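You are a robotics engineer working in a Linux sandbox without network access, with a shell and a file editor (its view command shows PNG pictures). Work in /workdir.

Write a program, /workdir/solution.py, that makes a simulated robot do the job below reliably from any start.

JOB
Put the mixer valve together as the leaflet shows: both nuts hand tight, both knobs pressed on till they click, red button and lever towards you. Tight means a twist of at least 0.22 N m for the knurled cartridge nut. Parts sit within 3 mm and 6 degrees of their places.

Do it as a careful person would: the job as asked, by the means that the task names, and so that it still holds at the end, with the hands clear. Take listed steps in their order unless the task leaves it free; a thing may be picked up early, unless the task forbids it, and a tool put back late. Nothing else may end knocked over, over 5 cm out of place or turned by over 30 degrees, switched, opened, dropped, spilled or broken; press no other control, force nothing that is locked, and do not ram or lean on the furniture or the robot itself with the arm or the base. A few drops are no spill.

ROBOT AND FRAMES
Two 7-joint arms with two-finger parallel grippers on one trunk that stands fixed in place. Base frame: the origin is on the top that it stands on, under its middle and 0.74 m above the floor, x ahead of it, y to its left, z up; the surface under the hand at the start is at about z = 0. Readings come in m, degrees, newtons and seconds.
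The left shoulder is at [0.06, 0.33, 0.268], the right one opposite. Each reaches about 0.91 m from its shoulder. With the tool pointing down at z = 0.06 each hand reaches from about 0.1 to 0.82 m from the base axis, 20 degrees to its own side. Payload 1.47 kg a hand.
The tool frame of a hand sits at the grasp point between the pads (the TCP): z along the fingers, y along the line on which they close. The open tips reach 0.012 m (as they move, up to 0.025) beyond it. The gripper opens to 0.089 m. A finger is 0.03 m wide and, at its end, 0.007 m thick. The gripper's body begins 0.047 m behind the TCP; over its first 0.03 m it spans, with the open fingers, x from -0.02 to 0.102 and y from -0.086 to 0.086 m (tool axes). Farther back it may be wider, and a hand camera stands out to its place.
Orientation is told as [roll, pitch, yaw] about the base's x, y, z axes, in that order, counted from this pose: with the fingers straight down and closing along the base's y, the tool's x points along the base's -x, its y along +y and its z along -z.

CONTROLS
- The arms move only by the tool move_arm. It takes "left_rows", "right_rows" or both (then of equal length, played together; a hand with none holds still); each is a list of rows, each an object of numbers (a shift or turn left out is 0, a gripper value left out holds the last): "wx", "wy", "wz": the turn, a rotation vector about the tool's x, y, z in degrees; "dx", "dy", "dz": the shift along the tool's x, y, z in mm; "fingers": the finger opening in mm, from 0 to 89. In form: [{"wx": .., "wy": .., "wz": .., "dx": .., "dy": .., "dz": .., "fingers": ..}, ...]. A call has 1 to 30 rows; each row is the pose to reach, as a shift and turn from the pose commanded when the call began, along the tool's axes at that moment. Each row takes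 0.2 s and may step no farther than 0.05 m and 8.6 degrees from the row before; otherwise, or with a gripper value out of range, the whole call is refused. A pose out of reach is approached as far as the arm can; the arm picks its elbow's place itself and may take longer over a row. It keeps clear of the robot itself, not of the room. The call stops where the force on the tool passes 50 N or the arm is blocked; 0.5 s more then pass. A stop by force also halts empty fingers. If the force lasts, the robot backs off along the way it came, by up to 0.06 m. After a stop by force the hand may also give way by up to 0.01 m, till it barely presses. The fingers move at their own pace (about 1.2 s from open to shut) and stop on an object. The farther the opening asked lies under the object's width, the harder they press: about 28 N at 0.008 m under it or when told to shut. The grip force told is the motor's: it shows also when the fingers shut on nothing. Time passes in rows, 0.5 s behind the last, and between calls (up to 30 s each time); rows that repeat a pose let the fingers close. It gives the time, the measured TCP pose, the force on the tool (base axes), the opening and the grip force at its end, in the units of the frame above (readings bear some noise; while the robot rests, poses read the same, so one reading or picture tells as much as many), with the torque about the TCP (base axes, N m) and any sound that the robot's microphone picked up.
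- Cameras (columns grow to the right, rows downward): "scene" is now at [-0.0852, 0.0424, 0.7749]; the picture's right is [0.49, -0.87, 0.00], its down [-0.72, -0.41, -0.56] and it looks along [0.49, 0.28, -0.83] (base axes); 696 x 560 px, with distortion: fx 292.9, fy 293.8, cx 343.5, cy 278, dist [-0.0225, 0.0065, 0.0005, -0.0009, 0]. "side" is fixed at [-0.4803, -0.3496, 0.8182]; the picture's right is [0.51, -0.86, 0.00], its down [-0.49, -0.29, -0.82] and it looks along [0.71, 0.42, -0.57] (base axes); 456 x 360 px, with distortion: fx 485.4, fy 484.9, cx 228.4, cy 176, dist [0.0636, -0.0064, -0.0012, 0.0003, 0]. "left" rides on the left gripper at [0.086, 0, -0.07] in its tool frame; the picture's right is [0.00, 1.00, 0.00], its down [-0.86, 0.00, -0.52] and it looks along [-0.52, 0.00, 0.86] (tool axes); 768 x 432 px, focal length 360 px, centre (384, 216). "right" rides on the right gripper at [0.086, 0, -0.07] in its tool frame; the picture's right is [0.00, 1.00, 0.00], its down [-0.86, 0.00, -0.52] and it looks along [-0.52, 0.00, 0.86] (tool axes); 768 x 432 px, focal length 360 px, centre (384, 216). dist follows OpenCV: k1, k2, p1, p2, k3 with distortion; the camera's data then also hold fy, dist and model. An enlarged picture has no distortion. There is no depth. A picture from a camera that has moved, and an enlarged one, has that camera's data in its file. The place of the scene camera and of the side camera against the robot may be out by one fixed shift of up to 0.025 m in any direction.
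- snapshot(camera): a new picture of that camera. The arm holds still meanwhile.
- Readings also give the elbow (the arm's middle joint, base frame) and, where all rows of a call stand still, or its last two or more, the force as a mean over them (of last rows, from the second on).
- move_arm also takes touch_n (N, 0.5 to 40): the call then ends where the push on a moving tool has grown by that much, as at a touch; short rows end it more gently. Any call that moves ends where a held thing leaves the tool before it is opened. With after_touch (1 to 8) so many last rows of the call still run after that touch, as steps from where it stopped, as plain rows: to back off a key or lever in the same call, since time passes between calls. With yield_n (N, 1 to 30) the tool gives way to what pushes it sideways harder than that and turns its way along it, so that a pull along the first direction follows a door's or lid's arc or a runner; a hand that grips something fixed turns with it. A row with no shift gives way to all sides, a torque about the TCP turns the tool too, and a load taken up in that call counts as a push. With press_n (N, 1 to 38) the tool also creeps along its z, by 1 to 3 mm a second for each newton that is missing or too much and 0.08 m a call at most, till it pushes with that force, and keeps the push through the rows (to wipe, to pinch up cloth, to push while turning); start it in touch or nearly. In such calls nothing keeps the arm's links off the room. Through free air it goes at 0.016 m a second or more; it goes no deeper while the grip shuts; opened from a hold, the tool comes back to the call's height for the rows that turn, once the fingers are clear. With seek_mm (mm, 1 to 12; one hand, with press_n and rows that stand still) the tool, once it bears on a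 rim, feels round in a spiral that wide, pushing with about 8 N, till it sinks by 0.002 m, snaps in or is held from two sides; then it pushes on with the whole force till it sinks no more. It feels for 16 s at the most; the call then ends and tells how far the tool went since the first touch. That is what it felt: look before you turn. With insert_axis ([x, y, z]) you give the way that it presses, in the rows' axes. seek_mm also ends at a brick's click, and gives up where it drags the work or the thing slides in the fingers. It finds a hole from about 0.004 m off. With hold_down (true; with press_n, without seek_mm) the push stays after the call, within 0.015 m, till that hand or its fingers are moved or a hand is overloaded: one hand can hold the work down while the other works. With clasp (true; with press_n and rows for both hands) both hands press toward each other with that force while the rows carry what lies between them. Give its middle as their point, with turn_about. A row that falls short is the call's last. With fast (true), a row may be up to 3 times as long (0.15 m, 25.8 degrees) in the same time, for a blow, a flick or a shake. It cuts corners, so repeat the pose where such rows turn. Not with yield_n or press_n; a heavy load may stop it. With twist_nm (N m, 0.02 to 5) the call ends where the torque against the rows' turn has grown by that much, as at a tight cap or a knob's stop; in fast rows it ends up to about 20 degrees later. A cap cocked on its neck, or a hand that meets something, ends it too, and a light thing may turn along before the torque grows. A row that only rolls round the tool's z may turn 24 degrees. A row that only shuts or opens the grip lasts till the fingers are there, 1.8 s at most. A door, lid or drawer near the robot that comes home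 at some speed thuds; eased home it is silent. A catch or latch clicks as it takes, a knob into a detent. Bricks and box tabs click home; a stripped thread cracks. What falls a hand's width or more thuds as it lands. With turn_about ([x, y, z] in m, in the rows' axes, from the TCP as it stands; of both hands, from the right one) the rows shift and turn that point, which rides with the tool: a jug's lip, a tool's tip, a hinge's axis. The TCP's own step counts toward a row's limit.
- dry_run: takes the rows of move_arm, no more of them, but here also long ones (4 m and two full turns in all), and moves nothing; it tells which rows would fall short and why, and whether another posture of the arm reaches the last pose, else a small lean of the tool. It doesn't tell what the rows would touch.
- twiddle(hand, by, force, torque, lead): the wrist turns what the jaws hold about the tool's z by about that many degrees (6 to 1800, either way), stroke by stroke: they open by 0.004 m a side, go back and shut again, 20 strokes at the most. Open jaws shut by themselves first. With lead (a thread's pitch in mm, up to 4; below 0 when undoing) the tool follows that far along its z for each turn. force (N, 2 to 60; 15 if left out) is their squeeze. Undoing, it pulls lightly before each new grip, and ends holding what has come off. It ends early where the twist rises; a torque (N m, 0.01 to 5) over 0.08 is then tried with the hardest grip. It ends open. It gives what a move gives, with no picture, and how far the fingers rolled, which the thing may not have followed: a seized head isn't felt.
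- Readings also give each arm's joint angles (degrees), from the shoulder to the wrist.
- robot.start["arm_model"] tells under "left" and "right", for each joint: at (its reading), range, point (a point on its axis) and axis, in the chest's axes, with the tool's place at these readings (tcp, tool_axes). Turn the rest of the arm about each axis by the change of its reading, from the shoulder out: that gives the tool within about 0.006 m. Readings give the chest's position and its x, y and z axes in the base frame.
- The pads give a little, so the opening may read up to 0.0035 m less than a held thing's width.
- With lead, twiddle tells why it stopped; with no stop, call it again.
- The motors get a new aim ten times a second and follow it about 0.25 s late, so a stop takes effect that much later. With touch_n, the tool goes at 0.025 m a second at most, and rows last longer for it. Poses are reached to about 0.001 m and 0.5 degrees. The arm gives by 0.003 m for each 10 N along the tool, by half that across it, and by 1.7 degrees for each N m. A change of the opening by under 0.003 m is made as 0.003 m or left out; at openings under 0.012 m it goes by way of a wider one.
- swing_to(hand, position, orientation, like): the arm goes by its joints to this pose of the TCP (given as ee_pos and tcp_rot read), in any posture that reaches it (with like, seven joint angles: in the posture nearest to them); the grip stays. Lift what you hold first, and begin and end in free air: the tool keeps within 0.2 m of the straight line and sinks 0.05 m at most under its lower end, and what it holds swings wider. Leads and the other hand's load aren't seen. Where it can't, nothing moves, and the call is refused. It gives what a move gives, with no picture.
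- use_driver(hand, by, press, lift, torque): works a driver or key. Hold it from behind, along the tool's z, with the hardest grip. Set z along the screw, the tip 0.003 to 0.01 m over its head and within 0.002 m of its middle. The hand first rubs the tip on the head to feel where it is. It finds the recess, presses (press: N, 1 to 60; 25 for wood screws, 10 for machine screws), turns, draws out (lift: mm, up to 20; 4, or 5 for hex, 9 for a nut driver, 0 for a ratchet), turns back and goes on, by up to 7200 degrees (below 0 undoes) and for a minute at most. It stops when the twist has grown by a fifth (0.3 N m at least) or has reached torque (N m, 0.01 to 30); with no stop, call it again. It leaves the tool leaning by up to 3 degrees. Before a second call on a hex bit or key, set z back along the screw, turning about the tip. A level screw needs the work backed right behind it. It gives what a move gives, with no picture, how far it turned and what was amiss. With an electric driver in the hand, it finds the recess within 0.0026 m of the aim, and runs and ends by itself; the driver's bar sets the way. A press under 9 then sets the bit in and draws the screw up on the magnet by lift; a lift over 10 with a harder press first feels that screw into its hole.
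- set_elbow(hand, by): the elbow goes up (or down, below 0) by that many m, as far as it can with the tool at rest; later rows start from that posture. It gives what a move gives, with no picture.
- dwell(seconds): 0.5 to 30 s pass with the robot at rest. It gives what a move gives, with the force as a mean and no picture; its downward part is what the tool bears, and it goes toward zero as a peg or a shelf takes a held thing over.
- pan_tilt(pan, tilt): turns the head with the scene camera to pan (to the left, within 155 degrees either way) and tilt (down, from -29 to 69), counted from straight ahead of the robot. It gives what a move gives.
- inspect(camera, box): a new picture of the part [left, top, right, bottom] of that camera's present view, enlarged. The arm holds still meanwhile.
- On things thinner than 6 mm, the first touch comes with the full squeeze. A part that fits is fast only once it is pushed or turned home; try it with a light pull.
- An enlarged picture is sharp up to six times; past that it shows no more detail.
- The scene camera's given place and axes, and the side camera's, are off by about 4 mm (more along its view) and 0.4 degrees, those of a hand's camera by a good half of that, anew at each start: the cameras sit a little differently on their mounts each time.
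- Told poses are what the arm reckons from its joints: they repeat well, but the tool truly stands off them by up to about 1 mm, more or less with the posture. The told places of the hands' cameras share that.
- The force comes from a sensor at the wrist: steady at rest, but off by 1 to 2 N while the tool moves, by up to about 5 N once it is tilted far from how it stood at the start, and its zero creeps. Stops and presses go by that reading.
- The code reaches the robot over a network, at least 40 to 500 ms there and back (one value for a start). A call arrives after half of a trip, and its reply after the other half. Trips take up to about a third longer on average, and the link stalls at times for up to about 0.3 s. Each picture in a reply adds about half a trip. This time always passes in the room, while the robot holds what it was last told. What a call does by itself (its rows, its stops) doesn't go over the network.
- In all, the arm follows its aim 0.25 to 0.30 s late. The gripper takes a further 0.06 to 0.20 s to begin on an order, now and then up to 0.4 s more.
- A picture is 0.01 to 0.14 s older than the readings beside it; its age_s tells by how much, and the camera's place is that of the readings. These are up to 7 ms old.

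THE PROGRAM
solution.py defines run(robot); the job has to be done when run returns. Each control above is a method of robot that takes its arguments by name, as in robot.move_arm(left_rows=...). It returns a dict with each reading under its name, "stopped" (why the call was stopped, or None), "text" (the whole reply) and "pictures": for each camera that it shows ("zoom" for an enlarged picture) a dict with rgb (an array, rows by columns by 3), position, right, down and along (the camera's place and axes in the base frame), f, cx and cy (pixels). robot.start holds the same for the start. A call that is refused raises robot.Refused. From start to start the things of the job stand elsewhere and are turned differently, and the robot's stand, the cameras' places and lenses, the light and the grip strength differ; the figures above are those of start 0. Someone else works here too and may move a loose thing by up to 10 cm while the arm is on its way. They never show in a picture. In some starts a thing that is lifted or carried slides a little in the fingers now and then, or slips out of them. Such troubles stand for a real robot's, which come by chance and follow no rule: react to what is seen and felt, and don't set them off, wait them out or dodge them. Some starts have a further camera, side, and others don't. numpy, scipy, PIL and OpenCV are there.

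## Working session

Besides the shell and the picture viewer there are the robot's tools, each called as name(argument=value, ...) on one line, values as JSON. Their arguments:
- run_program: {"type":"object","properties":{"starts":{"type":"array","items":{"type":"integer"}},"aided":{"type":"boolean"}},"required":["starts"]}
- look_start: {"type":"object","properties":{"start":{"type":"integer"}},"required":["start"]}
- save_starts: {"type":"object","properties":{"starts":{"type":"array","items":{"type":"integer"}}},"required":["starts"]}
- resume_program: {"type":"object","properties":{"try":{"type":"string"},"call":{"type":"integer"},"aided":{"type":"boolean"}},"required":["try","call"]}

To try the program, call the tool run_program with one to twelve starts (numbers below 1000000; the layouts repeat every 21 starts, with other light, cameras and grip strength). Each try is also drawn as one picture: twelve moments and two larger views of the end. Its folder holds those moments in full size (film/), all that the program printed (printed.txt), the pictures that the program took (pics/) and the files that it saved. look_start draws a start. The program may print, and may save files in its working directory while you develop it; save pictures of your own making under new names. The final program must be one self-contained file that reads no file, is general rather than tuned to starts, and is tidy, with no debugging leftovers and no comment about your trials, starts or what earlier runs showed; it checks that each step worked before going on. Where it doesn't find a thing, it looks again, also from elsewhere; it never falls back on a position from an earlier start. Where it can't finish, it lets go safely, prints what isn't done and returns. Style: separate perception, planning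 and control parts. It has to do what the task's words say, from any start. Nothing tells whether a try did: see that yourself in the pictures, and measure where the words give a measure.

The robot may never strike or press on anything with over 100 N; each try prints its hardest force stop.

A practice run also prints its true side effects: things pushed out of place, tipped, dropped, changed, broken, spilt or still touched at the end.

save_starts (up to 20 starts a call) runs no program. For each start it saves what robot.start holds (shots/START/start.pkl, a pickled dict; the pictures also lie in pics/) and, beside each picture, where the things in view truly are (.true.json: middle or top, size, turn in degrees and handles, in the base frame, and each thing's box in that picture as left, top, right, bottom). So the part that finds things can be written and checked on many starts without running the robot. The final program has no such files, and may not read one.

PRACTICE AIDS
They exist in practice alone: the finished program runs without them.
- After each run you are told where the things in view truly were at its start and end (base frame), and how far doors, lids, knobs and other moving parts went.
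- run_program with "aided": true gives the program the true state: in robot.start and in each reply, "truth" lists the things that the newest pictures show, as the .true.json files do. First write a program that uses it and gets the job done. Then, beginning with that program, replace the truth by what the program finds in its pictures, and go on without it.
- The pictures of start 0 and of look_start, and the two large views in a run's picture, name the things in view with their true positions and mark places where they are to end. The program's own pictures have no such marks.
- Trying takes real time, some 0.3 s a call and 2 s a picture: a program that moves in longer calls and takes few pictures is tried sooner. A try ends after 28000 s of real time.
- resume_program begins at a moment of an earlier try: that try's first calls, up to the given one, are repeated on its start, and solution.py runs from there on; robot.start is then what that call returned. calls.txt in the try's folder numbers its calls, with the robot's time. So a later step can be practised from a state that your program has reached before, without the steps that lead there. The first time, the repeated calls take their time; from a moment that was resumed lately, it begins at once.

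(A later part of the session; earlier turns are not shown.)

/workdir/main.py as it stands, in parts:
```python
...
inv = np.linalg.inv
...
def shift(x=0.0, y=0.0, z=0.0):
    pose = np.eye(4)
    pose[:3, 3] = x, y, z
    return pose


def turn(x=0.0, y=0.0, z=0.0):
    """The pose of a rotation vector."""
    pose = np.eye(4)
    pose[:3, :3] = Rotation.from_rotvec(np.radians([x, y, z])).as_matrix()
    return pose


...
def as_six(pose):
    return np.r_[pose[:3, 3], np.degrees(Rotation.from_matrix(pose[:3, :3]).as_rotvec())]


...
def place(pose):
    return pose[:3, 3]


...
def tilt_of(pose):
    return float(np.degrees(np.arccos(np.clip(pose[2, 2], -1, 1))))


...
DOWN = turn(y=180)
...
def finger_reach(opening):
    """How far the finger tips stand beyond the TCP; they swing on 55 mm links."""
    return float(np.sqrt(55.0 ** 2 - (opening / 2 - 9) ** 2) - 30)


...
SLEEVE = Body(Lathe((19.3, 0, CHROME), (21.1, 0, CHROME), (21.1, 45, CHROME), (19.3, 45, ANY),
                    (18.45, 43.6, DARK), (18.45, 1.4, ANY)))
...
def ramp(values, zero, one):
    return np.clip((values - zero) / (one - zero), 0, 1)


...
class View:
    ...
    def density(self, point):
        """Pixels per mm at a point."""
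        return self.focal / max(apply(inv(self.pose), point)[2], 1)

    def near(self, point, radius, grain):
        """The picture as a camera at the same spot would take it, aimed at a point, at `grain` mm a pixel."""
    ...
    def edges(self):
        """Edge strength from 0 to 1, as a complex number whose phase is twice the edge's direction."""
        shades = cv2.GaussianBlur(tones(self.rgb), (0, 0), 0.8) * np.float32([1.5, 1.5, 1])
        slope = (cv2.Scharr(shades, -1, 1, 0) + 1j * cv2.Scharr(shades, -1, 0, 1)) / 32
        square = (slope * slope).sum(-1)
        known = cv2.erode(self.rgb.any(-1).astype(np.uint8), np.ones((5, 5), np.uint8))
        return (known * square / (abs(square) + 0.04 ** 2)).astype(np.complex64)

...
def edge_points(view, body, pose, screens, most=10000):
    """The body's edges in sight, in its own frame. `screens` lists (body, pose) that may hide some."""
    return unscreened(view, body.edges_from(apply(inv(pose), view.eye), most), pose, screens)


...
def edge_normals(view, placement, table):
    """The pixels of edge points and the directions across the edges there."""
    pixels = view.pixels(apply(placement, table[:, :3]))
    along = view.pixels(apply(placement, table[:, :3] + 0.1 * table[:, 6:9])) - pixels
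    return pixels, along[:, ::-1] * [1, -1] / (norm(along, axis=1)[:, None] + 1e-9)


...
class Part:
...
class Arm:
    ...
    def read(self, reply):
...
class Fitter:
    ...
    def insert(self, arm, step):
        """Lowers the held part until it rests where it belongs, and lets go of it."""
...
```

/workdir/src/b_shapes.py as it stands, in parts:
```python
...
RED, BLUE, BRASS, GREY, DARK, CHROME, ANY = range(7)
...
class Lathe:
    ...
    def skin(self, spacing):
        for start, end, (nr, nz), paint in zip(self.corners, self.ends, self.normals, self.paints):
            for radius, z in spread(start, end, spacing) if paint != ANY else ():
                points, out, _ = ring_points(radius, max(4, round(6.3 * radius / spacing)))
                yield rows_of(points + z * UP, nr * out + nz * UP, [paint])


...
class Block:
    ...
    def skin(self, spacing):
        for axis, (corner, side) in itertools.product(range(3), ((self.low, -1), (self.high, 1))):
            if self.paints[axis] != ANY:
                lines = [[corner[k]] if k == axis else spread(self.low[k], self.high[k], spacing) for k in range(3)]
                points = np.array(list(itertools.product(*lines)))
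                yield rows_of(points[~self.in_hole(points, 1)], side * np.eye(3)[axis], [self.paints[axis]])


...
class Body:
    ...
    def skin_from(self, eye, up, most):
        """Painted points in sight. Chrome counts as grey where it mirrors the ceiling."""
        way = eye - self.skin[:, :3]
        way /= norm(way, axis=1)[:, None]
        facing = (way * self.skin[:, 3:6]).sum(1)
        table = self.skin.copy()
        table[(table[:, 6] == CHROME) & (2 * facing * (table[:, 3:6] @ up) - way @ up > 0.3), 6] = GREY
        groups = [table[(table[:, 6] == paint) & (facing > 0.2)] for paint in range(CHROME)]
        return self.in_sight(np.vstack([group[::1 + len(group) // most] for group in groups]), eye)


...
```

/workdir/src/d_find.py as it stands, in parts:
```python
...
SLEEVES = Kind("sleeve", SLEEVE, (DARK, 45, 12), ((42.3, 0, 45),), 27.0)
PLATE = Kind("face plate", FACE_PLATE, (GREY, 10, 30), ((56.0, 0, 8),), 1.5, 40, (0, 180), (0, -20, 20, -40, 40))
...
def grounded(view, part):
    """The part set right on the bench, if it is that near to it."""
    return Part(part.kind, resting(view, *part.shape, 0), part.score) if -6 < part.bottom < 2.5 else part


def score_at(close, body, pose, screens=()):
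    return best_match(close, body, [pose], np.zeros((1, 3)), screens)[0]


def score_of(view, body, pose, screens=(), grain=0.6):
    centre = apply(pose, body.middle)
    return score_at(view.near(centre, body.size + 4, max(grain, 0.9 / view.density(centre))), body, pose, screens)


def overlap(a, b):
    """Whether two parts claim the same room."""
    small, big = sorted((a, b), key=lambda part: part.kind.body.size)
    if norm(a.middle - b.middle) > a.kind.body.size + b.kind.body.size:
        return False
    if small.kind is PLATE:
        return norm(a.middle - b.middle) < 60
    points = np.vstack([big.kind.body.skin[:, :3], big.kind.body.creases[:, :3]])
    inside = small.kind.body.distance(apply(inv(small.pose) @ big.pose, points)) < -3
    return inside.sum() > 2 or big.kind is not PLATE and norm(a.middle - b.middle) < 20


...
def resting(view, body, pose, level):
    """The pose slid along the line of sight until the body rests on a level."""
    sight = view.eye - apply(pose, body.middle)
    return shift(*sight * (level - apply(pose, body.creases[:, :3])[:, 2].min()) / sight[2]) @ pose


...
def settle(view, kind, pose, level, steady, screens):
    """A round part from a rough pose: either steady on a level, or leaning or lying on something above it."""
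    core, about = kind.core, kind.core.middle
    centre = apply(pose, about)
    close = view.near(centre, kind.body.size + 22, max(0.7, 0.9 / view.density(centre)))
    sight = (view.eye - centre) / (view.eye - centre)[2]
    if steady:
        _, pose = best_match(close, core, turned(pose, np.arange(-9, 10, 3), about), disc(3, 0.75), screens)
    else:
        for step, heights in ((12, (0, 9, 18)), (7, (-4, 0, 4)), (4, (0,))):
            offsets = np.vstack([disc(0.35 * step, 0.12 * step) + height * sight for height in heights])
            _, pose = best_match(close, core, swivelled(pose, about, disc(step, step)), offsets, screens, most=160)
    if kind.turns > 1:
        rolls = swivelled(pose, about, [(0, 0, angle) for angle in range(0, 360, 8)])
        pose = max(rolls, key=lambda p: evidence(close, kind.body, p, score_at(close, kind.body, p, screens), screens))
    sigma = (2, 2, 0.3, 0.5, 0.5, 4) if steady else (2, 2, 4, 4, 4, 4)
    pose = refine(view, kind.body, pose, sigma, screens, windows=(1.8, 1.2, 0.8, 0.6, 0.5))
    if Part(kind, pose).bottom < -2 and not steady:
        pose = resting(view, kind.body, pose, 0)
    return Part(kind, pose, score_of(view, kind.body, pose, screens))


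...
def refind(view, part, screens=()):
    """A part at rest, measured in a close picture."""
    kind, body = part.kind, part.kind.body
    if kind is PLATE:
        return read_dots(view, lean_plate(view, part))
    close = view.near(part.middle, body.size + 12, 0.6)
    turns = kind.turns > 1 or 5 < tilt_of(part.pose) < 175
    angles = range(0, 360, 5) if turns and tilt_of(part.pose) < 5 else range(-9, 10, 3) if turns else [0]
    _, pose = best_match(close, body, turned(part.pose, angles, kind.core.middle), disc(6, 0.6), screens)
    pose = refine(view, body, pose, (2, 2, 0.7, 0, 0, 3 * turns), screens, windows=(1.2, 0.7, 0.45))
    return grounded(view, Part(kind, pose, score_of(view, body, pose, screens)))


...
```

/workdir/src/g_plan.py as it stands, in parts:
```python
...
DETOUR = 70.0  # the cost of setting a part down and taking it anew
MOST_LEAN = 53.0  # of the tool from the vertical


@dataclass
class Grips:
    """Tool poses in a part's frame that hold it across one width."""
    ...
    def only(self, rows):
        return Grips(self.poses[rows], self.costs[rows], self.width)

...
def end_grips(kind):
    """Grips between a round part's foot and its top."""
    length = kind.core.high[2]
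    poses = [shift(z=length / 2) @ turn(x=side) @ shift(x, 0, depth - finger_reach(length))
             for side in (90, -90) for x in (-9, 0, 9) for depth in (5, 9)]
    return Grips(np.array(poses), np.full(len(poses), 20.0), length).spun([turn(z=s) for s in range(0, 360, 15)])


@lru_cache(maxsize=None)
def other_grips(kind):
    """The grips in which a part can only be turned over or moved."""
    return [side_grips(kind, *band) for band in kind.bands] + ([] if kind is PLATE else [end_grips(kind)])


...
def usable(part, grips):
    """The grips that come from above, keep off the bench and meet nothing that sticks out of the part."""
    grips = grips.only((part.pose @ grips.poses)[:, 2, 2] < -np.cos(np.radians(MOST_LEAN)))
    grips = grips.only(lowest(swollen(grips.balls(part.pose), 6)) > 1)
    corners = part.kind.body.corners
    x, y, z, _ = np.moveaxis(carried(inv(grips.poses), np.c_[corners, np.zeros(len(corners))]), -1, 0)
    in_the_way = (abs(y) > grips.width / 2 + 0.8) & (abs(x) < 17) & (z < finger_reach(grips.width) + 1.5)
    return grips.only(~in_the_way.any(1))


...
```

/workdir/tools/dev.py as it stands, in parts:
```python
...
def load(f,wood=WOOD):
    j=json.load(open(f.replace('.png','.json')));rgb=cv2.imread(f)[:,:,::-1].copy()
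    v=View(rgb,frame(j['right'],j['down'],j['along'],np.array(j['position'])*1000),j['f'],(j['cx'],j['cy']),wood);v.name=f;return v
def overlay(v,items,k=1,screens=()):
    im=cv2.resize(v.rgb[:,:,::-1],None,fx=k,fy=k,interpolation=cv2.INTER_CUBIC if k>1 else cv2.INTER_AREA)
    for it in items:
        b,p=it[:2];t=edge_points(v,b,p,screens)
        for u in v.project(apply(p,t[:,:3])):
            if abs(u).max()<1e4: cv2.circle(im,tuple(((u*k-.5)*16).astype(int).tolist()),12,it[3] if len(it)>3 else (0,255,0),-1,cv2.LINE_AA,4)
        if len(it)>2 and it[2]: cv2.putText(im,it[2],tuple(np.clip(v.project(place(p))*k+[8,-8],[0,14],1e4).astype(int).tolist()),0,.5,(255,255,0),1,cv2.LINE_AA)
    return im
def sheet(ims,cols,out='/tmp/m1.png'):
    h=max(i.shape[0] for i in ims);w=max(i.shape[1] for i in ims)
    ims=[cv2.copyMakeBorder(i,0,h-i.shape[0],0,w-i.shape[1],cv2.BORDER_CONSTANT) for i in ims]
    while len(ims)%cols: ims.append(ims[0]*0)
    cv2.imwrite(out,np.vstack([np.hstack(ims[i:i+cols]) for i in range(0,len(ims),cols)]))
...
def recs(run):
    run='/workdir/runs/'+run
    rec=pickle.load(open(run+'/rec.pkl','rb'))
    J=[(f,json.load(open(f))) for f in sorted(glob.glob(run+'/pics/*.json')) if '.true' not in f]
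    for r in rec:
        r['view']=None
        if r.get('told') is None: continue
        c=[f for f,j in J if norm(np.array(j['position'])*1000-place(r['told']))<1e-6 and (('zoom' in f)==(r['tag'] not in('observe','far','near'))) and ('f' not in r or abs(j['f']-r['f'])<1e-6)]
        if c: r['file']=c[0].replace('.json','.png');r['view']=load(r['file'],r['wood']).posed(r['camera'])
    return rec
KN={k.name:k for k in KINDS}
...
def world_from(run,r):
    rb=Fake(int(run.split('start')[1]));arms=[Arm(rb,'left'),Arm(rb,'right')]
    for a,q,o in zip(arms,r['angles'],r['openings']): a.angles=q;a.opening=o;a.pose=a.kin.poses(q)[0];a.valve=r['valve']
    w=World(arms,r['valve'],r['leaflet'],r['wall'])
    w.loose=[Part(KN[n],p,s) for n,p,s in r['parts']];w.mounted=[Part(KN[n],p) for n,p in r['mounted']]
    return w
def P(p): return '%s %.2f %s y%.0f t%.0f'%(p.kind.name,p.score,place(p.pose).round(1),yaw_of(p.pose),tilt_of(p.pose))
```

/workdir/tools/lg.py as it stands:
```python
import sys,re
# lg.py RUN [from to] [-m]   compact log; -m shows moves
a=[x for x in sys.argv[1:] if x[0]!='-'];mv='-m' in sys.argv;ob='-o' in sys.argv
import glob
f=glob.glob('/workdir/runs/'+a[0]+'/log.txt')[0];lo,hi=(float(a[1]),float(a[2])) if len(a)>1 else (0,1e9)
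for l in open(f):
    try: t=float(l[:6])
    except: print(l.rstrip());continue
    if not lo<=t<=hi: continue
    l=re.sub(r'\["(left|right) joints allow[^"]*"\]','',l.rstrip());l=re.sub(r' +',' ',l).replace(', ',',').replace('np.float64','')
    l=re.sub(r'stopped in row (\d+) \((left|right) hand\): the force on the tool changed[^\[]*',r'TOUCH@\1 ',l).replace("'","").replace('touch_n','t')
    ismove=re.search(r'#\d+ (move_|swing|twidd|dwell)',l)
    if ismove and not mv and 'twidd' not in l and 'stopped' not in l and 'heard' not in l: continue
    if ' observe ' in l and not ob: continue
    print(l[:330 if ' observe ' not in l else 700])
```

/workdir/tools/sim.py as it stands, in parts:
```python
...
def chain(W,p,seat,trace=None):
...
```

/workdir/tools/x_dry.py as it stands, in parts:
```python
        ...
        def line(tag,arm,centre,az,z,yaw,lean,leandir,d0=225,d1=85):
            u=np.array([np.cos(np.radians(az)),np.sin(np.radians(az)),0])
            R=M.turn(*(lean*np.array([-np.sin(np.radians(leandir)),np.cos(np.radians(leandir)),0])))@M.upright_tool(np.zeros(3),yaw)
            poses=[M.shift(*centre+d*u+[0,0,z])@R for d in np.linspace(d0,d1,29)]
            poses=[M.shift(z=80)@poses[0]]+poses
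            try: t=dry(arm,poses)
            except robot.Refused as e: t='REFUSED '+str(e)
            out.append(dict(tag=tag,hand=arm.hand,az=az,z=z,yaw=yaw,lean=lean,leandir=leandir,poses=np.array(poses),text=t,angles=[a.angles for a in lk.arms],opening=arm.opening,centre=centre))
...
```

View /tmp/m1.png

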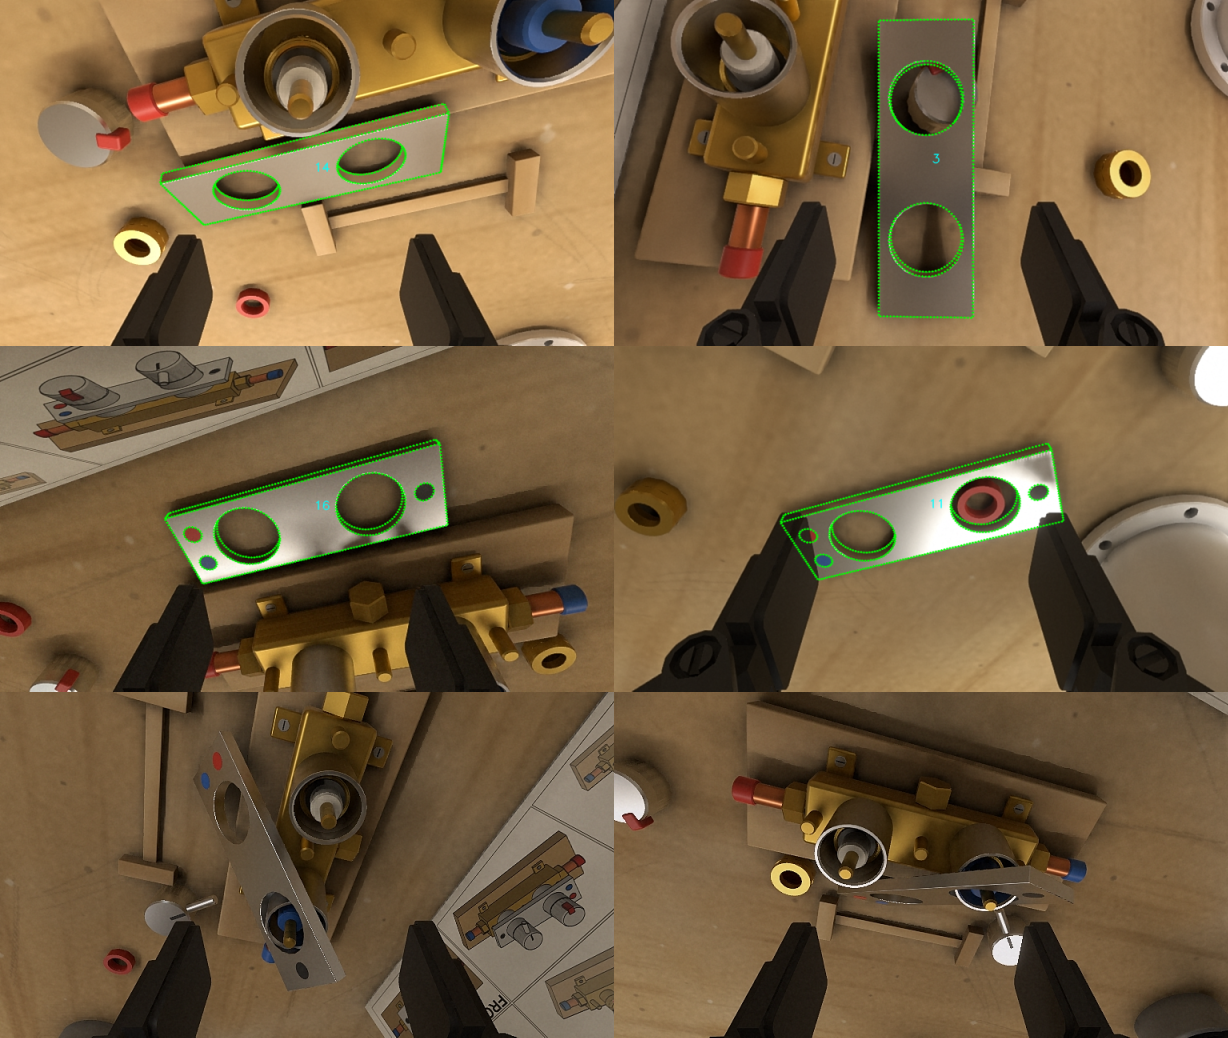

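```bash
cd /workdir && python3 tools/lg.py 025_start0 270 720 | grep -v "fallen\|plan_search" | cut -c1-175 | head -90
```

```text
 271.4 #138 refind sleeve 0.89 [240.8,-107.0,0.0] y0.0 t0.0 was sleeve 0.88 [241.1,-106.5,0.0] y0.0 t0.0
 271.4 #138 refind sleeve 0.89 [240.8,-107.0,0.0] y0.0 t0.0 was sleeve 0.89 [240.3,-107.5,0.0] y0.0 t0.0
 271.4 #138 plan_grasp 0.2s (left,13.45,detours 0,[240.8,-107.0,50.6],lean 0,[68,17,0,128,0,35,68])
 283.4 #143 move_ l (7,{dx: -0.4,dy: -0.1,dz: -90.2,wx: -0.1,wz: -0.4}) -> [240.5,-107.6,127.7] [0.2,0.1,-179.9] q [64,8,4,125,-1,47,68] F [0.4,0.3,0.1] Mz 0.02 w 22.6 stopped
 283.4 #143 EXC in fit Slipped(the sleeve slipped from the fingers)
 288.8 #147 plan_part_view 0.3s (left,21.71,detours 0,[484.2,121.6,147.5],lean 0,[26,6,0,124,0,50,116])
 298.9 #150 refind sleeve 0.88 [485.3,100.9,0.0] y0.0 t0.0 was sleeve 0.87 [484.2,100.6,0.0] y0.0 t0.0
 298.9 #150 refind sleeve 0.88 [485.3,100.9,0.0] y0.0 t0.0 was sleeve 0.88 [484.2,101.6,0.0] y0.0 t0.0
 298.9 #150 plan_grasp 0.2s (left,13.41,detours 0,[485.3,100.9,50.6],lean 0,[28,19,0,125,0,36,118])
 320.8 #158 in hand 0.1s sleeve 0.63 change [ 0.37 0.2 -0.42] [ 0.18 -0.31 0. ] hold [ 0.35 0.24 50.48]
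 329.2 #161 let go sleeve 0.00 [426.1,170.2,48.4] y-0.4 t0.2 bottom 48.3
 332.6 #164 on seat sleeve 0.91 [-0.22 -0.18 0.21 -0.62 0.19 -0. ]
 332.6 #164 === STEP sleeve on the cold side
 344.4 #168 plan_part_view 0.3s (left,26.79,detours 0,[250.5,-157.2,146.1],lean 0,[69,15,0,112,0,53,99])
 359.6 #173 refind sleeve 0.82 [230.3,-189.7,21.4] y-98.2 t90.4 was sleeve 0.77 [230.2,-189.7,21.3] y-98.4 t90.4
 359.6 #173 refind sleeve 0.83 [230.2,-189.7,21.1] y87.5 t90.0 was sleeve 0.52 [230.5,-189.5,21.1] y89.1 t90.0
 359.6 #173 plan_grasp 1.6s (left,96.42,detours 1,[233.8,-165.6,39.3],lean 20,[74,38,0,94,-9,67,-20])
 373.6 #179 refind sleeve 0.54 [229.3,-208.1,27.1] y89.6 t57.5 was sleeve 0.56 [229.3,-207.0,27.2] y88.8 t57.5
 373.6 #179 refind sleeve 0.53 [229.8,-189.8,21.1] y87.6 t90.0 was sleeve 0.83 [230.2,-189.7,21.1] y87.5 t90.0
 384.6 #190 scene shift [-11.2,-15.2,-18.3]
 384.6 #190 leaflet 0.89 [565.7,-48.2,0.0,-0.0,-0.0,-126.6]
 384.6 #190 plan_part_view 0.3s (left,27.03,detours 0,[646.1,668.2,155.0],lean 0,[-30,47,0,60,0,73,-120])
 397.3 #194 refind sleeve 0.05 [635.7,680.3,12.2] y66.4 t35.2 was sleeve 0.66 [637.0,679.0,11.6] y60.9 t35.2
 397.3 #194 plan_part_view 0.3s (left,18.34,detours 0,[685.2,627.1,155.2],lean 0,[-25,53,0,50,0,77,-115])
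 405.6 #197 refind sleeve 0.68 [674.6,685.1,17.2] y29.6 t54.4 was sleeve 0.72 [672.2,689.2,17.2] y30.2 t54.4
 405.6 #197 plan_grasp 4.1s (left,125.79,detours 1,[685.1,713.2,52.4],lean 42,[-42,63,0,58,49,61,-46])
 418.4 #201 refind sleeve 0.06 [670.2,685.4,17.2] y36.1 t54.4 was sleeve 0.68 [674.6,685.1,17.2] y29.6 t54.4
 427.5 #203 plan_part_view 0.3s (left,47.04,detours 0,[727.5,515.3,167.7],lean 0,[-16,53,0,48,0,79,-136])
 437.9 #206 refind sleeve 0.65 [784.7,619.5,22.3] y-7.5 t25.7 was sleeve 0.66 [785.9,620.6,22.5] y1.3 t25.7
 437.9 #206 plan_grasp 6.5s (left,99.68,detours 1,[791.7,625.2,64.3],lean 24,[-21,63,0,55,-12,39,27])
 457.2 #210 refind sleeve 0.11 [779.3,622.6,22.3] y-5.0 t25.7 was sleeve 0.65 [784.7,619.5,22.3] y-7.5 t25.7
 457.2 #210 plan_part_view 0.3s (left,39.93,detours 0,[671.3,677.0,147.5],lean 0,[-30,58,0,43,0,80,150])
 465.8 #213 refind sleeve 0.14 [726.7,661.6,21.0] y51.6 t86.2 was sleeve 0.75 [730.4,661.1,21.0] y43.9 t86.2
 465.8 #213 plan_part_view 0.3s (left,13.57,detours 0,[638.0,729.5,159.3],lean 0,[-35,58,0,40,0,82,145])
 473.1 #216 refind sleeve 0.72 [653.3,712.4,23.2] y29.5 t61.9 was sleeve 0.77 [654.1,712.2,23.1] y29.6 t61.9
 473.1 #216 refind sleeve 0.60 [650.6,715.9,22.5] y29.4 t58.0 was sleeve 0.69 [644.5,716.0,22.4] y31.1 t58.0
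 473.1 #216 plan_grasp 3.9s (left,92.02,detours 1,[667.6,726.7,54.6],lean 8,[-33,58,0,59,-2,54,13])
 484.2 #220 refind sleeve 0.05 [647.6,712.6,23.3] y29.9 t61.9 was sleeve 0.72 [653.3,712.4,23.2] y29.5 t61.9
 484.2 #220 plan_part_view 0.3s (left,34.75,detours 0,[626.3,727.4,146.1],lean 0,[-35,53,0,52,0,75,145])
 491.8 #223 refind sleeve 0.13 [687.1,706.8,21.9] y-135.5 t91.0 was sleeve 0.73 [685.5,711.4,21.5] y-134.9 t91.0
 491.8 #223 plan_part_view 0.3s (left,27.72,detours 0,[528.0,806.3,165.5],lean 0,[-46,44,0,63,0,72,135])
 501.9 #226 refind sleeve 0.28 [641.8,791.0,24.7] y62.4 t46.1 was sleeve 0.69 [646.4,794.9,24.9] y62.4 t46.1
 501.9 #226 plan_part_view 0.3s (left,10.52,detours 0,[610.4,760.2,157.3],lean 0,[-38,56,0,45,0,80,142])
 512.6 #229 refind sleeve 0.66 [621.2,731.3,41.3] y29.3 t62.0 was sleeve 0.71 [620.3,732.8,41.3] y29.4 t62.0
 512.6 #229 refind sleeve 0.46 [622.8,745.7,20.4] y57.2 t57.9 was sleeve 0.70 [616.9,746.8,20.3] y58.8 t57.9
 512.6 #229 plan_grasp 5.2s (left,91.55,detours 1,[628.1,738.2,62.6],lean 8,[-35,51,0,72,-2,50,11])
 529.5 #233 refind sleeve 0.07 [620.4,735.5,41.3] y20.5 t62.0 was sleeve 0.66 [621.2,731.3,41.3] y29.3 t62.0
 529.5 #233 plan_part_view 0.3s (left,36.23,detours 0,[650.0,699.7,146.1],lean 0,[-32,54,0,49,0,77,148])
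 538.2 #236 refind sleeve 0.14 [704.6,682.0,21.1] y46.8 t89.7 was sleeve 0.76 [709.1,683.8,20.9] y44.8 t89.7
 538.2 #236 EXC in fit Setback("I cant get hold of the sleeve")
 538.2 #236 plan_part_view 0.3s (left,18.06,detours 0,[608.7,693.6,171.1],lean 0,[-34,41,0,67,0,71,146])
 546.4 #239 refind sleeve 0.70 [674.2,682.8,21.1] y30.3 t55.0 was sleeve 0.66 [670.4,686.5,21.1] y30.0 t55.0
 546.4 #239 refind sleeve 0.53 [667.4,675.3,34.2] y58.4 t58.0 was sleeve 0.66 [670.3,680.2,34.2] y58.9 t58.0
 546.4 #239 plan_grasp 3.9s (left,91.0,detours 1,[681.3,690.1,38.6],lean 5,[-30,61,0,56,-2,58,17])
 562.0 #243 refind sleeve 0.11 [671.9,687.0,21.0] y30.9 t55.0 was sleeve 0.70 [674.2,682.8,21.1] y30.3 t55.0
 562.0 #243 plan_part_view 0.3s (left,37.05,detours 0,[668.3,658.9,175.6],lean 0,[-28,53,0,47,0,80,-148])
 568.7 #246 refind sleeve 0.06 [725.2,734.4,50.3] y-64.9 t88.9 was sleeve 0.75 [721.5,740.0,50.2] y-55.9 t88.9
 568.7 #246 plan_part_view 0.3s (left,17.12,detours 0,[691.3,589.5,158.5],lean 0,[-22,49,0,56,0,75,-142])
 577.2 #249 refind sleeve 0.70 [694.2,633.9,32.3] y31.9 t47.9 was sleeve 0.74 [694.4,634.4,32.2] y32.1 t47.9
 577.2 #249 refind sleeve 0.28 [716.2,639.8,20.4] y52.0 t54.7 was sleeve 0.69 [715.9,641.4,20.6] y57.9 t54.7
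 577.2 #249 plan_grasp 6.1s (left,79.96,detours 1,[710.8,644.4,71.2],lean 17,[-21,60,0,54,-19,63,-139])
 598.4 #256 EXC in fit Setback(the fingers missed the sleeve)
 598.4 #256 plan_part_view 0.2s (left,17.31,detours 0,[673.8,592.1,159.2],lean 0,[-23,44,0,64,0,71,-143])
 606.0 #259 refind sleeve 0.69 [694.9,648.3,18.4] y32.0 t46.6 was sleeve 0.65 [697.7,645.9,18.4] y32.1 t46.6
 606.0 #259 refind sleeve 0.56 [696.2,644.9,19.3] y32.2 t48.2 was sleeve 0.65 [699.4,645.2,19.2] y32.0 t48.2
 606.0 #259 plan_grasp 5.4s (left,80.71,detours 1,[713.3,665.0,47.9],lean 18,[-23,64,0,51,-19,60,-140])
 633.4 #266 EXC in fit Setback(the fingers missed the sleeve)
 655.0 #270 plan_part_view 0.2s (left,26.35,detours 0,[654.3,675.6,166.2],lean 0,[-30,51,0,52,0,77,120])
 660.5 #273 refind sleeve 0.05 [660.1,652.1,23.9] y62.5 t40.1 was sleeve 0.81 [661.4,655.3,24.0] y60.4 t40.1
 669.3 #275 plan_part_view 0.2s (left,28.03,detours 0,[537.2,772.0,180.8],lean 0,[-43,39,0,70,0,71,137])
 677.8 #278 refind sleeve 0.25 [657.8,757.5,43.0] y29.7 t55.3 was sleeve 0.70 [654.1,758.9,43.0] y29.9 t55.3
 677.8 #278 plan_part_view 0.3s (left,27.87,detours 0,[479.0,862.1,158.0],lean 0,[-52,47,0,59,0,73,128])
 686.8 #281 refind sleeve 0.32 [598.6,854.4,13.2] y38.7 t38.8 was sleeve 0.71 [599.4,851.7,15.4] y33.3 t38.8
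 696.5 #283 plan_part_view 0.3s (left,17.08,detours 0,[401.5,899.2,151.4],lean 0,[-59,43,0,67,0,70,121])
 706.7 #286 refind sleeve 0.07 [459.6,916.3,20.3] y-14.0 t74.4 was sleeve 0.65 [461.2,914.6,20.3] y-24.2 t74.4
 717.6 #288 plan_part_view 0.3s (left,24.98,detours 0,[214.9,634.6,146.1],lean 0,[-63,-18,0,150,0,48,-3])
```

```bash
cd /workdir && cat > /tmp/p3.py <<'E'
import sys;sys.path.insert(0,'/workdir/tools')
from dev import *
ims=[]
R=recs('025_start0')
for n in (173,179,197,216,249):
    r=[r for r in R if r['tag']=='refind' and r['n']==n and r['view'] is not None]
    ims.append(overlay(r[0]['view'],[(SLEEVE,x['pose'],'%d %.2f'%(n,x['score']),(0,255,0) if k else (255,0,255)) for k,x in enumerate(r)]))
r=[r for r in R if r['tag']=='observe' and r['n']==215][0];ims.append(overlay(r['view'],[(KN[n].body,p,'%.2f'%s) for n,p,s in r['parts']]))
sheet([cv2.resize(i,None,fx=.8,fy=.8,interpolation=cv2.INTER_AREA) for i in ims],2)
E
python3 /tmp/p3.py
```

```text
(no output)
```

View /tmp/m1.png

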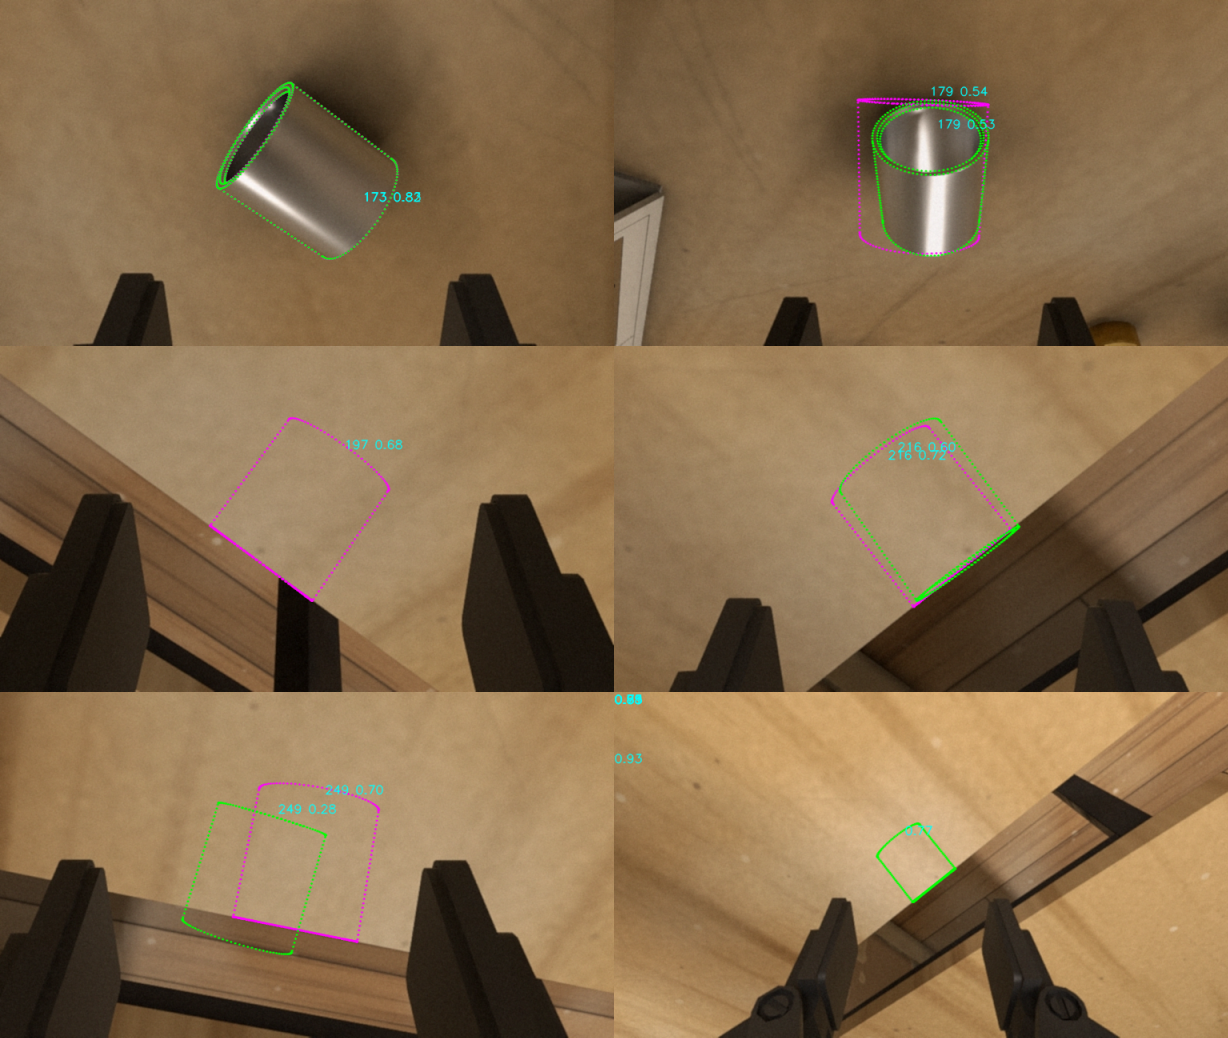

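```bash
cd /workdir && cat > /tmp/p4.py <<'E'
import sys;sys.path.insert(0,'/workdir/tools')
from dev import *
def sect(view,part,screens=(),n=6):
    body,pose=part.shape
    close=view.near(part.middle,body.size+4,max(.6,.9/view.density(part.middle)))
    pixels,normals=edge_normals(close,inv(close.pose)@pose,edge_points(close,body,pose,screens,400))
    c,r=np.clip(pixels.astype(int),0,close.extent-1).T
    fit=((normals@[1,-1j])**2*close.edges[r,c]).real
    s=np.floor(np.angle((pixels-close.centre)@[1,1j])*n/2/np.pi)
    m=np.array([fit[s==k].mean() for k in np.unique(s)])
    return np.sort(m),fit.mean()
D=[]
for run in sorted(glob.glob('/workdir/runs/0[12]*_start*')):
    if not os.path.exists(run+'/rec.pkl'): continue
    try: R=recs(os.path.basename(run))
    except Exception as e: continue
    seen=set()
    for r in R:
        if r['view'] is None: continue
        if r['tag']=='refind' and r['score']>.5: L=[(r['kind'],r['pose'],r['score'])]
        else: continue
        for k,p,s in L:
            if k not in KN: continue
            m,a=sect(r['view'],Part(KN[k],p))
            D.append((os.path.basename(run),r['n'],k,place(p),tilt_of(p),s,m,a))
pickle.dump(D,open('/tmp/D.pkl','wb'))
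E
time python3 /tmp/p4.py; python3 - <<'E'
import pickle,numpy as np
np.set_printoptions(precision=2,suppress=True,linewidth=200)
D=pickle.load(open('/tmp/D.pkl','rb'))
f=lambda d:np.median(d[6])
up=[d for d in D if d[4]<1];print(len(up),'upright median-sector pct',np.percentile([f(d) for d in up],[0,1,5,50]),'2nd lowest',np.percentile([d[6][1] for d in up],[0,1,5,50]))
seen=set()
for d in sorted([d for d in D if d[4]>=1 and d[2]!='face plate'],key=f)[:60]:
    key=(d[0],d[1])
    if key in seen: continue
    seen.add(key);print(d[0][:3]+d[0][9:],d[1],d[2][:6],d[3].round().astype(int),round(d[4]),round(d[5],2),d[6])
E
```

```text
712 upright median-sector pct [0.3  0.55 0.62 0.79] 2nd lowest [0.23 0.42 0.52 0.69]
0250 239 sleeve [674 683  21] 55 0.7 [-0.01 -0.01 -0.    0.    0.9   0.94]
0250 216 sleeve [653 712  23] 62 0.72 [-0.03 -0.    0.    0.    0.9   0.95]
0250 206 sleeve [785 620  22] 26 0.65 [-0.09 -0.08 -0.01  0.01  0.33  0.8 ]
0250 229 sleeve [621 731  41] 62 0.66 [-0.   -0.    0.01  0.01  0.89  0.95]
0250 463 sleeve [647 698  30] 51 0.52 [-0.01 -0.    0.01  0.01  0.49  0.81]
0250 197 sleeve [675 685  17] 54 0.68 [-0.    0.    0.01  0.03  0.8   0.84]
019104 299 temper [-287  222   21] 90 0.52 [-0.24 -0.09 -0.01  0.14  0.49  0.77]
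019104 628 temper [-418 -232   21] 90 0.51 [-0.18 -0.06  0.    0.22  0.64  0.68]
0250 259 sleeve [696 645  19] 48 0.56 [-0.    0.    0.01  0.22  0.6   0.95]
0250 408 sleeve [670 682  26] 55 0.69 [-0.    0.01  0.01  0.23  0.73  0.92]
0250 383 sleeve [671 689  21] 53 0.58 [-0.01 -0.    0.01  0.25  0.41  0.65]
019104 523 temper [ 59 281  35] 118 0.57 [-0.04 -0.04  0.03  0.31  0.44  0.54]
019104 313 temper [ 40 594  21] 90 0.56 [-0.05 -0.03  0.13  0.22  0.63  0.96]
0250 294 sleeve [134 589  21] 77 0.52 [-0.15 -0.06  0.15  0.22  0.66  0.99]
0250 468 sleeve [665 671  23] 47 0.7 [-0.01 -0.    0.    0.38  0.78  0.95]
0250 249 sleeve [694 634  32] 48 0.7 [-0.01 -0.    0.    0.39  0.8   0.96]
0250 179 sleeve [ 229 -208   27] 57 0.54 [-0.04  0.14  0.15  0.27  0.28  0.63]
019104 378 temper [-8 37 47] 131 0.52 [0.03 0.11 0.14 0.28 0.33 0.62]
019104 369 temper [ 2 40 38] 123 0.54 [0.07 0.1  0.13 0.34 0.35 0.9 ]
019104 355 temper [33 50 16] 54 0.5 [0.11 0.14 0.23 0.25 0.33 0.86]
019104 529 temper [ 46 260  40] 151 0.68 [-0.19 -0.01 -0.01  0.52  0.68  0.74]
019104 253 temper [  6 387  10] 30 0.65 [-0.01 -0.01  0.04  0.51  0.59  0.97]
019104 492 temper [71  8 40] 58 0.53 [-0.03  0.21  0.22  0.33  0.37  0.42]
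0250 322 sleeve [ 230 -207   25] 56 0.56 [-0.04  0.11  0.2   0.36  0.42  0.62]
019104 487 temper [12 77 39] 48 0.5 [0.02 0.11 0.22 0.34 0.5  0.62]
019104 459 temper [26 77 38] 50 0.66 [0.16 0.18 0.2  0.4  0.75 0.8 ]
019104 514 temper [13 57 17] 56 0.56 [-0.03 -0.02  0.05  0.57  0.57  0.71]
019104 245 temper [-13 420  20] 90 0.57 [-0.21 -0.07  0.27  0.36  0.9   0.95]
019104 479 temper [-28  81  35] 44 0.66 [0.11 0.14 0.31 0.32 0.78 0.8 ]
024118 203 sleeve [ 174 -117   19] 46 0.56 [-0.01  0.09  0.13  0.52  0.54  0.63]
019104 421 temper [-230  172   19] 62 0.64 [-0.1   0.05  0.16  0.5   0.65  0.7 ]
019104 431 temper [-67  47  34] 47 0.63 [0.03 0.07 0.14 0.6  0.64 0.79]
019104 483 temper [-24  76  35] 44 0.54 [0.03 0.09 0.31 0.44 0.58 0.6 ]
0250 297 sleeve [ 95 560  47] 76 0.59 [-0.16  0.01  0.11  0.64  0.8   0.99]
019104 249 temper [ -5 400  39] 153 0.64 [-0.08 -0.01  0.31  0.44  0.63  0.68]
019104 440 temper [49 18 54] 130 0.63 [0.07 0.26 0.35 0.42 0.63 0.95]
019104 500 temper [-29 -29  38] 137 0.71 [0.06 0.18 0.34 0.44 0.56 0.64]
021111 291 temper [119 468  30] 179 0.66 [0.27 0.33 0.33 0.46 0.69 0.73]
021111 265 temper [431 339  24] 89 0.77 [0.12 0.31 0.44 0.45 0.53 0.56]
019104 474 temper [ 1 47 54] 136 0.73 [0.36 0.41 0.43 0.47 0.52 0.79]
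02511 74 white  [188 212  81] 149 0.79 [-0.07  0.    0.43  0.49  0.93  0.94]
019104 450 temper [32 19 38] 126 0.71 [0.   0.01 0.42 0.52 0.53 0.89]
019104 598 temper [-359   41   20] 82 0.63 [0.05 0.19 0.34 0.66 0.71 0.91]
0250 430 sleeve [489 545  23] 73 0.61 [0.12 0.42 0.5  0.52 0.83 0.93]
019104 326 temper [-148  453   21] 90 0.64 [0.01 0.4  0.43 0.62 0.73 0.81]
019104 454 temper [37 52 59] 146 0.78 [0.23 0.5  0.52 0.57 0.7  0.96]
020106 280 temper [ 192 -231    6] 19 0.73 [0.37 0.49 0.5  0.59 0.78 0.82]
real	1m26.156s
user	1m1.653s
sys	0m3.808s
```

```bash
cd /workdir && cat > /tmp/ed.py <<'E'
def sub(f,a,b):
    s=open('/workdir/src/'+f).read();assert s.count(a)==1,(f,a,s.count(a));open('/workdir/src/'+f,'w').write(s.replace(a,b))
E
python3 - <<'E'
import sys;sys.path.insert(0,'/tmp')
from ed import sub
sub('b_shapes.py','''        """Painted points in sight. Chrome counts as grey where it mirrors the ceiling."""
''','''        """Painted points in sight. Chrome counts as grey where it mirrors the ceiling; only upright bores are dark."""
''')
sub('b_shapes.py','''        table = self.skin.copy()
''','''        table = self.skin.copy()
        table[(table[:, 6] == DARK) & (abs(up[2]) < 0.8), 6] = ANY
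''')
sub('d_find.py','''def overlap(a, b):''','''def rated(view, kind, pose, screens):
    """A part with its score, which is marked down unless edges show all round it, as in a match with a mere line."""
    part = Part(kind, pose)
    close = view.near(part.middle, kind.body.size + 4, max(0.6, 0.9 / view.density(part.middle)))
    pixels, normals = edge_normals(close, inv(close.pose) @ pose, edge_points(close, kind.body, pose, screens, 400))
    column, row = np.clip(pixels.astype(int), 0, close.extent - 1).T
    fits = ((normals @ [1, -1j]) ** 2 * close.edges[row, column]).real
    sectors = np.angle((pixels - close.centre) @ [1, 1j], deg=True) // 60
    means = sorted(fits[sectors == k].mean() for k in range(-3, 3) if (sectors == k).sum() > 4)
    all_round = ramp(means[1], 0.05, 0.35) if len(means) > 2 else 0
    return Part(kind, pose, score_at(close, kind.body, pose, screens) * (0.6 + 0.4 * all_round))


def overlap(a, b):''')
sub('d_find.py','''        pose = resting(view, kind.body, pose, 0)
    return Part(kind, pose, score_of(view, kind.body, pose, screens))
''','''        pose = resting(view, kind.body, pose, 0)
    return rated(view, kind, pose, screens)
''')
sub('d_find.py','''    return grounded(view, Part(kind, pose, score_of(view, body, pose, screens)))
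''','''    return grounded(view, rated(view, kind, pose, screens))
''')
sub('g_plan.py','''@lru_cache(maxsize=None)
def other_grips(kind):''','''def hole_grips():
    """Grips on the face plate with a finger in each hole."""
    poses = [shift(z=4) @ turn(x=side) @ shift(z=finger_reach(PLATE_WEB) - depth) @ turn(z=spin) @ DOWN
             for side in (0, 180) for spin in (90, -90) for depth in (2.5, 7)]
    return Grips(np.array(poses), np.tile([30.0, 20.0], 4), PLATE_WEB)


@lru_cache(maxsize=None)
def other_grips(kind):''')
sub('g_plan.py','''+ ([] if kind is PLATE else [end_grips(kind)])''','''+ [hole_grips() if kind is PLATE else end_grips(kind)]''')
sub('g_plan.py','''MOST_LEAN = 53.0  # of the tool from the vertical
''','''MOST_LEAN = 53.0  # of the tool from the vertical
PLATE_WEB = 52.0  # the opening at which fingers in the face plate's holes bear on their rims
''')
sub('g_plan.py','''    return grips.only(~in_the_way.any(1))
''','''    return grips if part.kind is PLATE else grips.only(~in_the_way.any(1))
''')
E
cat > /tmp/p5.py <<'E'
import sys;sys.path.insert(0,'/workdir/tools')
from dev import *
import sim
for n in (14,3,16,11):
    run='025_start%d'%n;R=recs(run)
    i=[i for i,r in enumerate(R) if r['tag']=='refind' and r['kind']=='face plate' and r['score']>.6][-1]
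    r=[x for x in R[:i] if x['tag']=='observe'][-1];W=world_from(run,r)
    p=Part(PLATE,R[i]['pose']);W.loose=[x for x in W.loose if x.kind is not PLATE]+[p]
    print(n,P(p),as_six(inv(W.valve)@p.pose),sim.chain(W,p,W.valve@shift(z=68)))
R=recs('025_start0')
for r in R:
    if r['tag']=='refind' and r['kind']=='sleeve' and r['score']>.5 and r['view'] is not None and r['n']>170: print(r['n'],place(r['pose']).round(),round(r['score'],2),round(rated(r['view'],SLEEVES,r['pose'],()).score,2),end=' | ')
E
python3 /tmp/p5.py
```

```text
14 face plate 0.00 [385.5 235.4  18.6] y45 t156 [ -58.99  -73.86   18.6    -0.   -176.16  -36.73] (' [t156 r r654 c570 w52 lean24 q3 0 q5 -23 q6 72 0.2s] ->lean0 [t180 l r423 c140 w56 lean30 q3 0 q5 -27 q6 57 0.2s] ->lean83 [t0 l r379 c37 w56 lean0 q3 0 q5 -0 q6 24 0.2s]', 2)
3 face plate 0.00 [380.1 248.6  28.1] y-125 t163 [-64.58 -87.14  28.11 165.63  13.1   14.95] (' [t163 l r335 c560 w52 lean17 q3 0 q5 4 q6 48 0.9s] ->lean0 [t180 l r491 c138 w56 lean30 q3 0 q5 12 q6 75 0.1s] ->lean80 [t0 l r492 c35 w56 lean0 q3 0 q5 -0 q6 33 0.1s]', 2)
16 face plate 0.00 [475.5  99.    0. ] y-134 t0 [-26.68  86.45   0.     0.     0.     1.19] (' [t0 r r597 c133 w52 lean0 q3 0 q5 0 q6 44 0.3s] ->lean0 [t0 l r505 c33 w56 lean0 q3 0 q5 -0 q6 34 0.1s]', 1)
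11 face plate 0.00 [230.1 375.1   0. ] y-132 t0 [-195.08 -150.19   -0.      0.      0.    -42.11] (' NO GRASP', 99)
173 [ 230. -190.   21.] 0.82 0.82 | 173 [ 230. -190.   21.] 0.83 0.83 | 179 [ 229. -208.   27.] 0.54 0.39 | 179 [ 230. -190.   21.] 0.53 0.85 | 197 [675. 685.  17.] 0.68 0.41 | 206 [785. 620.  22.] 0.65 0.36 | 216 [653. 712.  23.] 0.72 0.43 | 216 [651. 716.  22.] 0.6 0.36 | 229 [621. 731.  41.] 0.66 0.39 | 239 [674. 683.  21.] 0.7 0.42 | 239 [667. 675.  34.] 0.53 0.32 | 249 [694. 634.  32.] 0.7 0.42 | 259 [695. 648.  18.] 0.69 0.42 | 259 [696. 645.  19.] 0.56 0.34 | 294 [134. 589.  21.] 0.52 0.31 | 297 [ 95. 560.  47.] 0.59 0.35 | 318 [ 230. -190.   21.] 0.85 0.88 | 318 [ 230. -190.   21.] 0.84 0.87 | 322 [ 230. -207.   25.] 0.56 0.38 | 335 [306. 451.  30.] 0.83 0.83 | 383 [670. 688.  22.] 0.7 0.42 | 383 [671. 689.  21.] 0.58 0.35 | 408 [670. 682.  26.] 0.69 0.41 | 426 [491. 544.  23.] 0.72 0.61 | 426 [471. 519.  31.] 0.7 0.64 | 430 [489. 545.  23.] 0.61 0.61 | 440 [414. 542.  32.] 0.87 0.61 | 463 [647. 698.  30.] 0.52 0.31 | 468 [665. 671.  23.] 0.7 0.42 | 495 [ 244. -193.   21.] 0.82 0.84 | 495 [ 244. -193.   22.] 0.81 0.82 | 499 [ 245. -195.   21.] 0.55 0.76 | 504 [ 244. -193.   21.] 0.82 0.82 | 504 [ 244. -194.   21.] 0.82 0.82 | 515 [ 244. -193.   21.] 0.83 0.84 | 515 [ 244. -193.   21.] 0.83 0.84 | 519 [ 244. -194.   21.] 0.51 0.84 | 526 [ 245. -194.   21.] 0.78 0.77 | 526 [ 245. -194.   21.] 0.78 0.78 | 530 [ 244. -194.   21.] 0.61 0.85 | 549 [685. 311.   0.] 0.88 0.88 | 
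```

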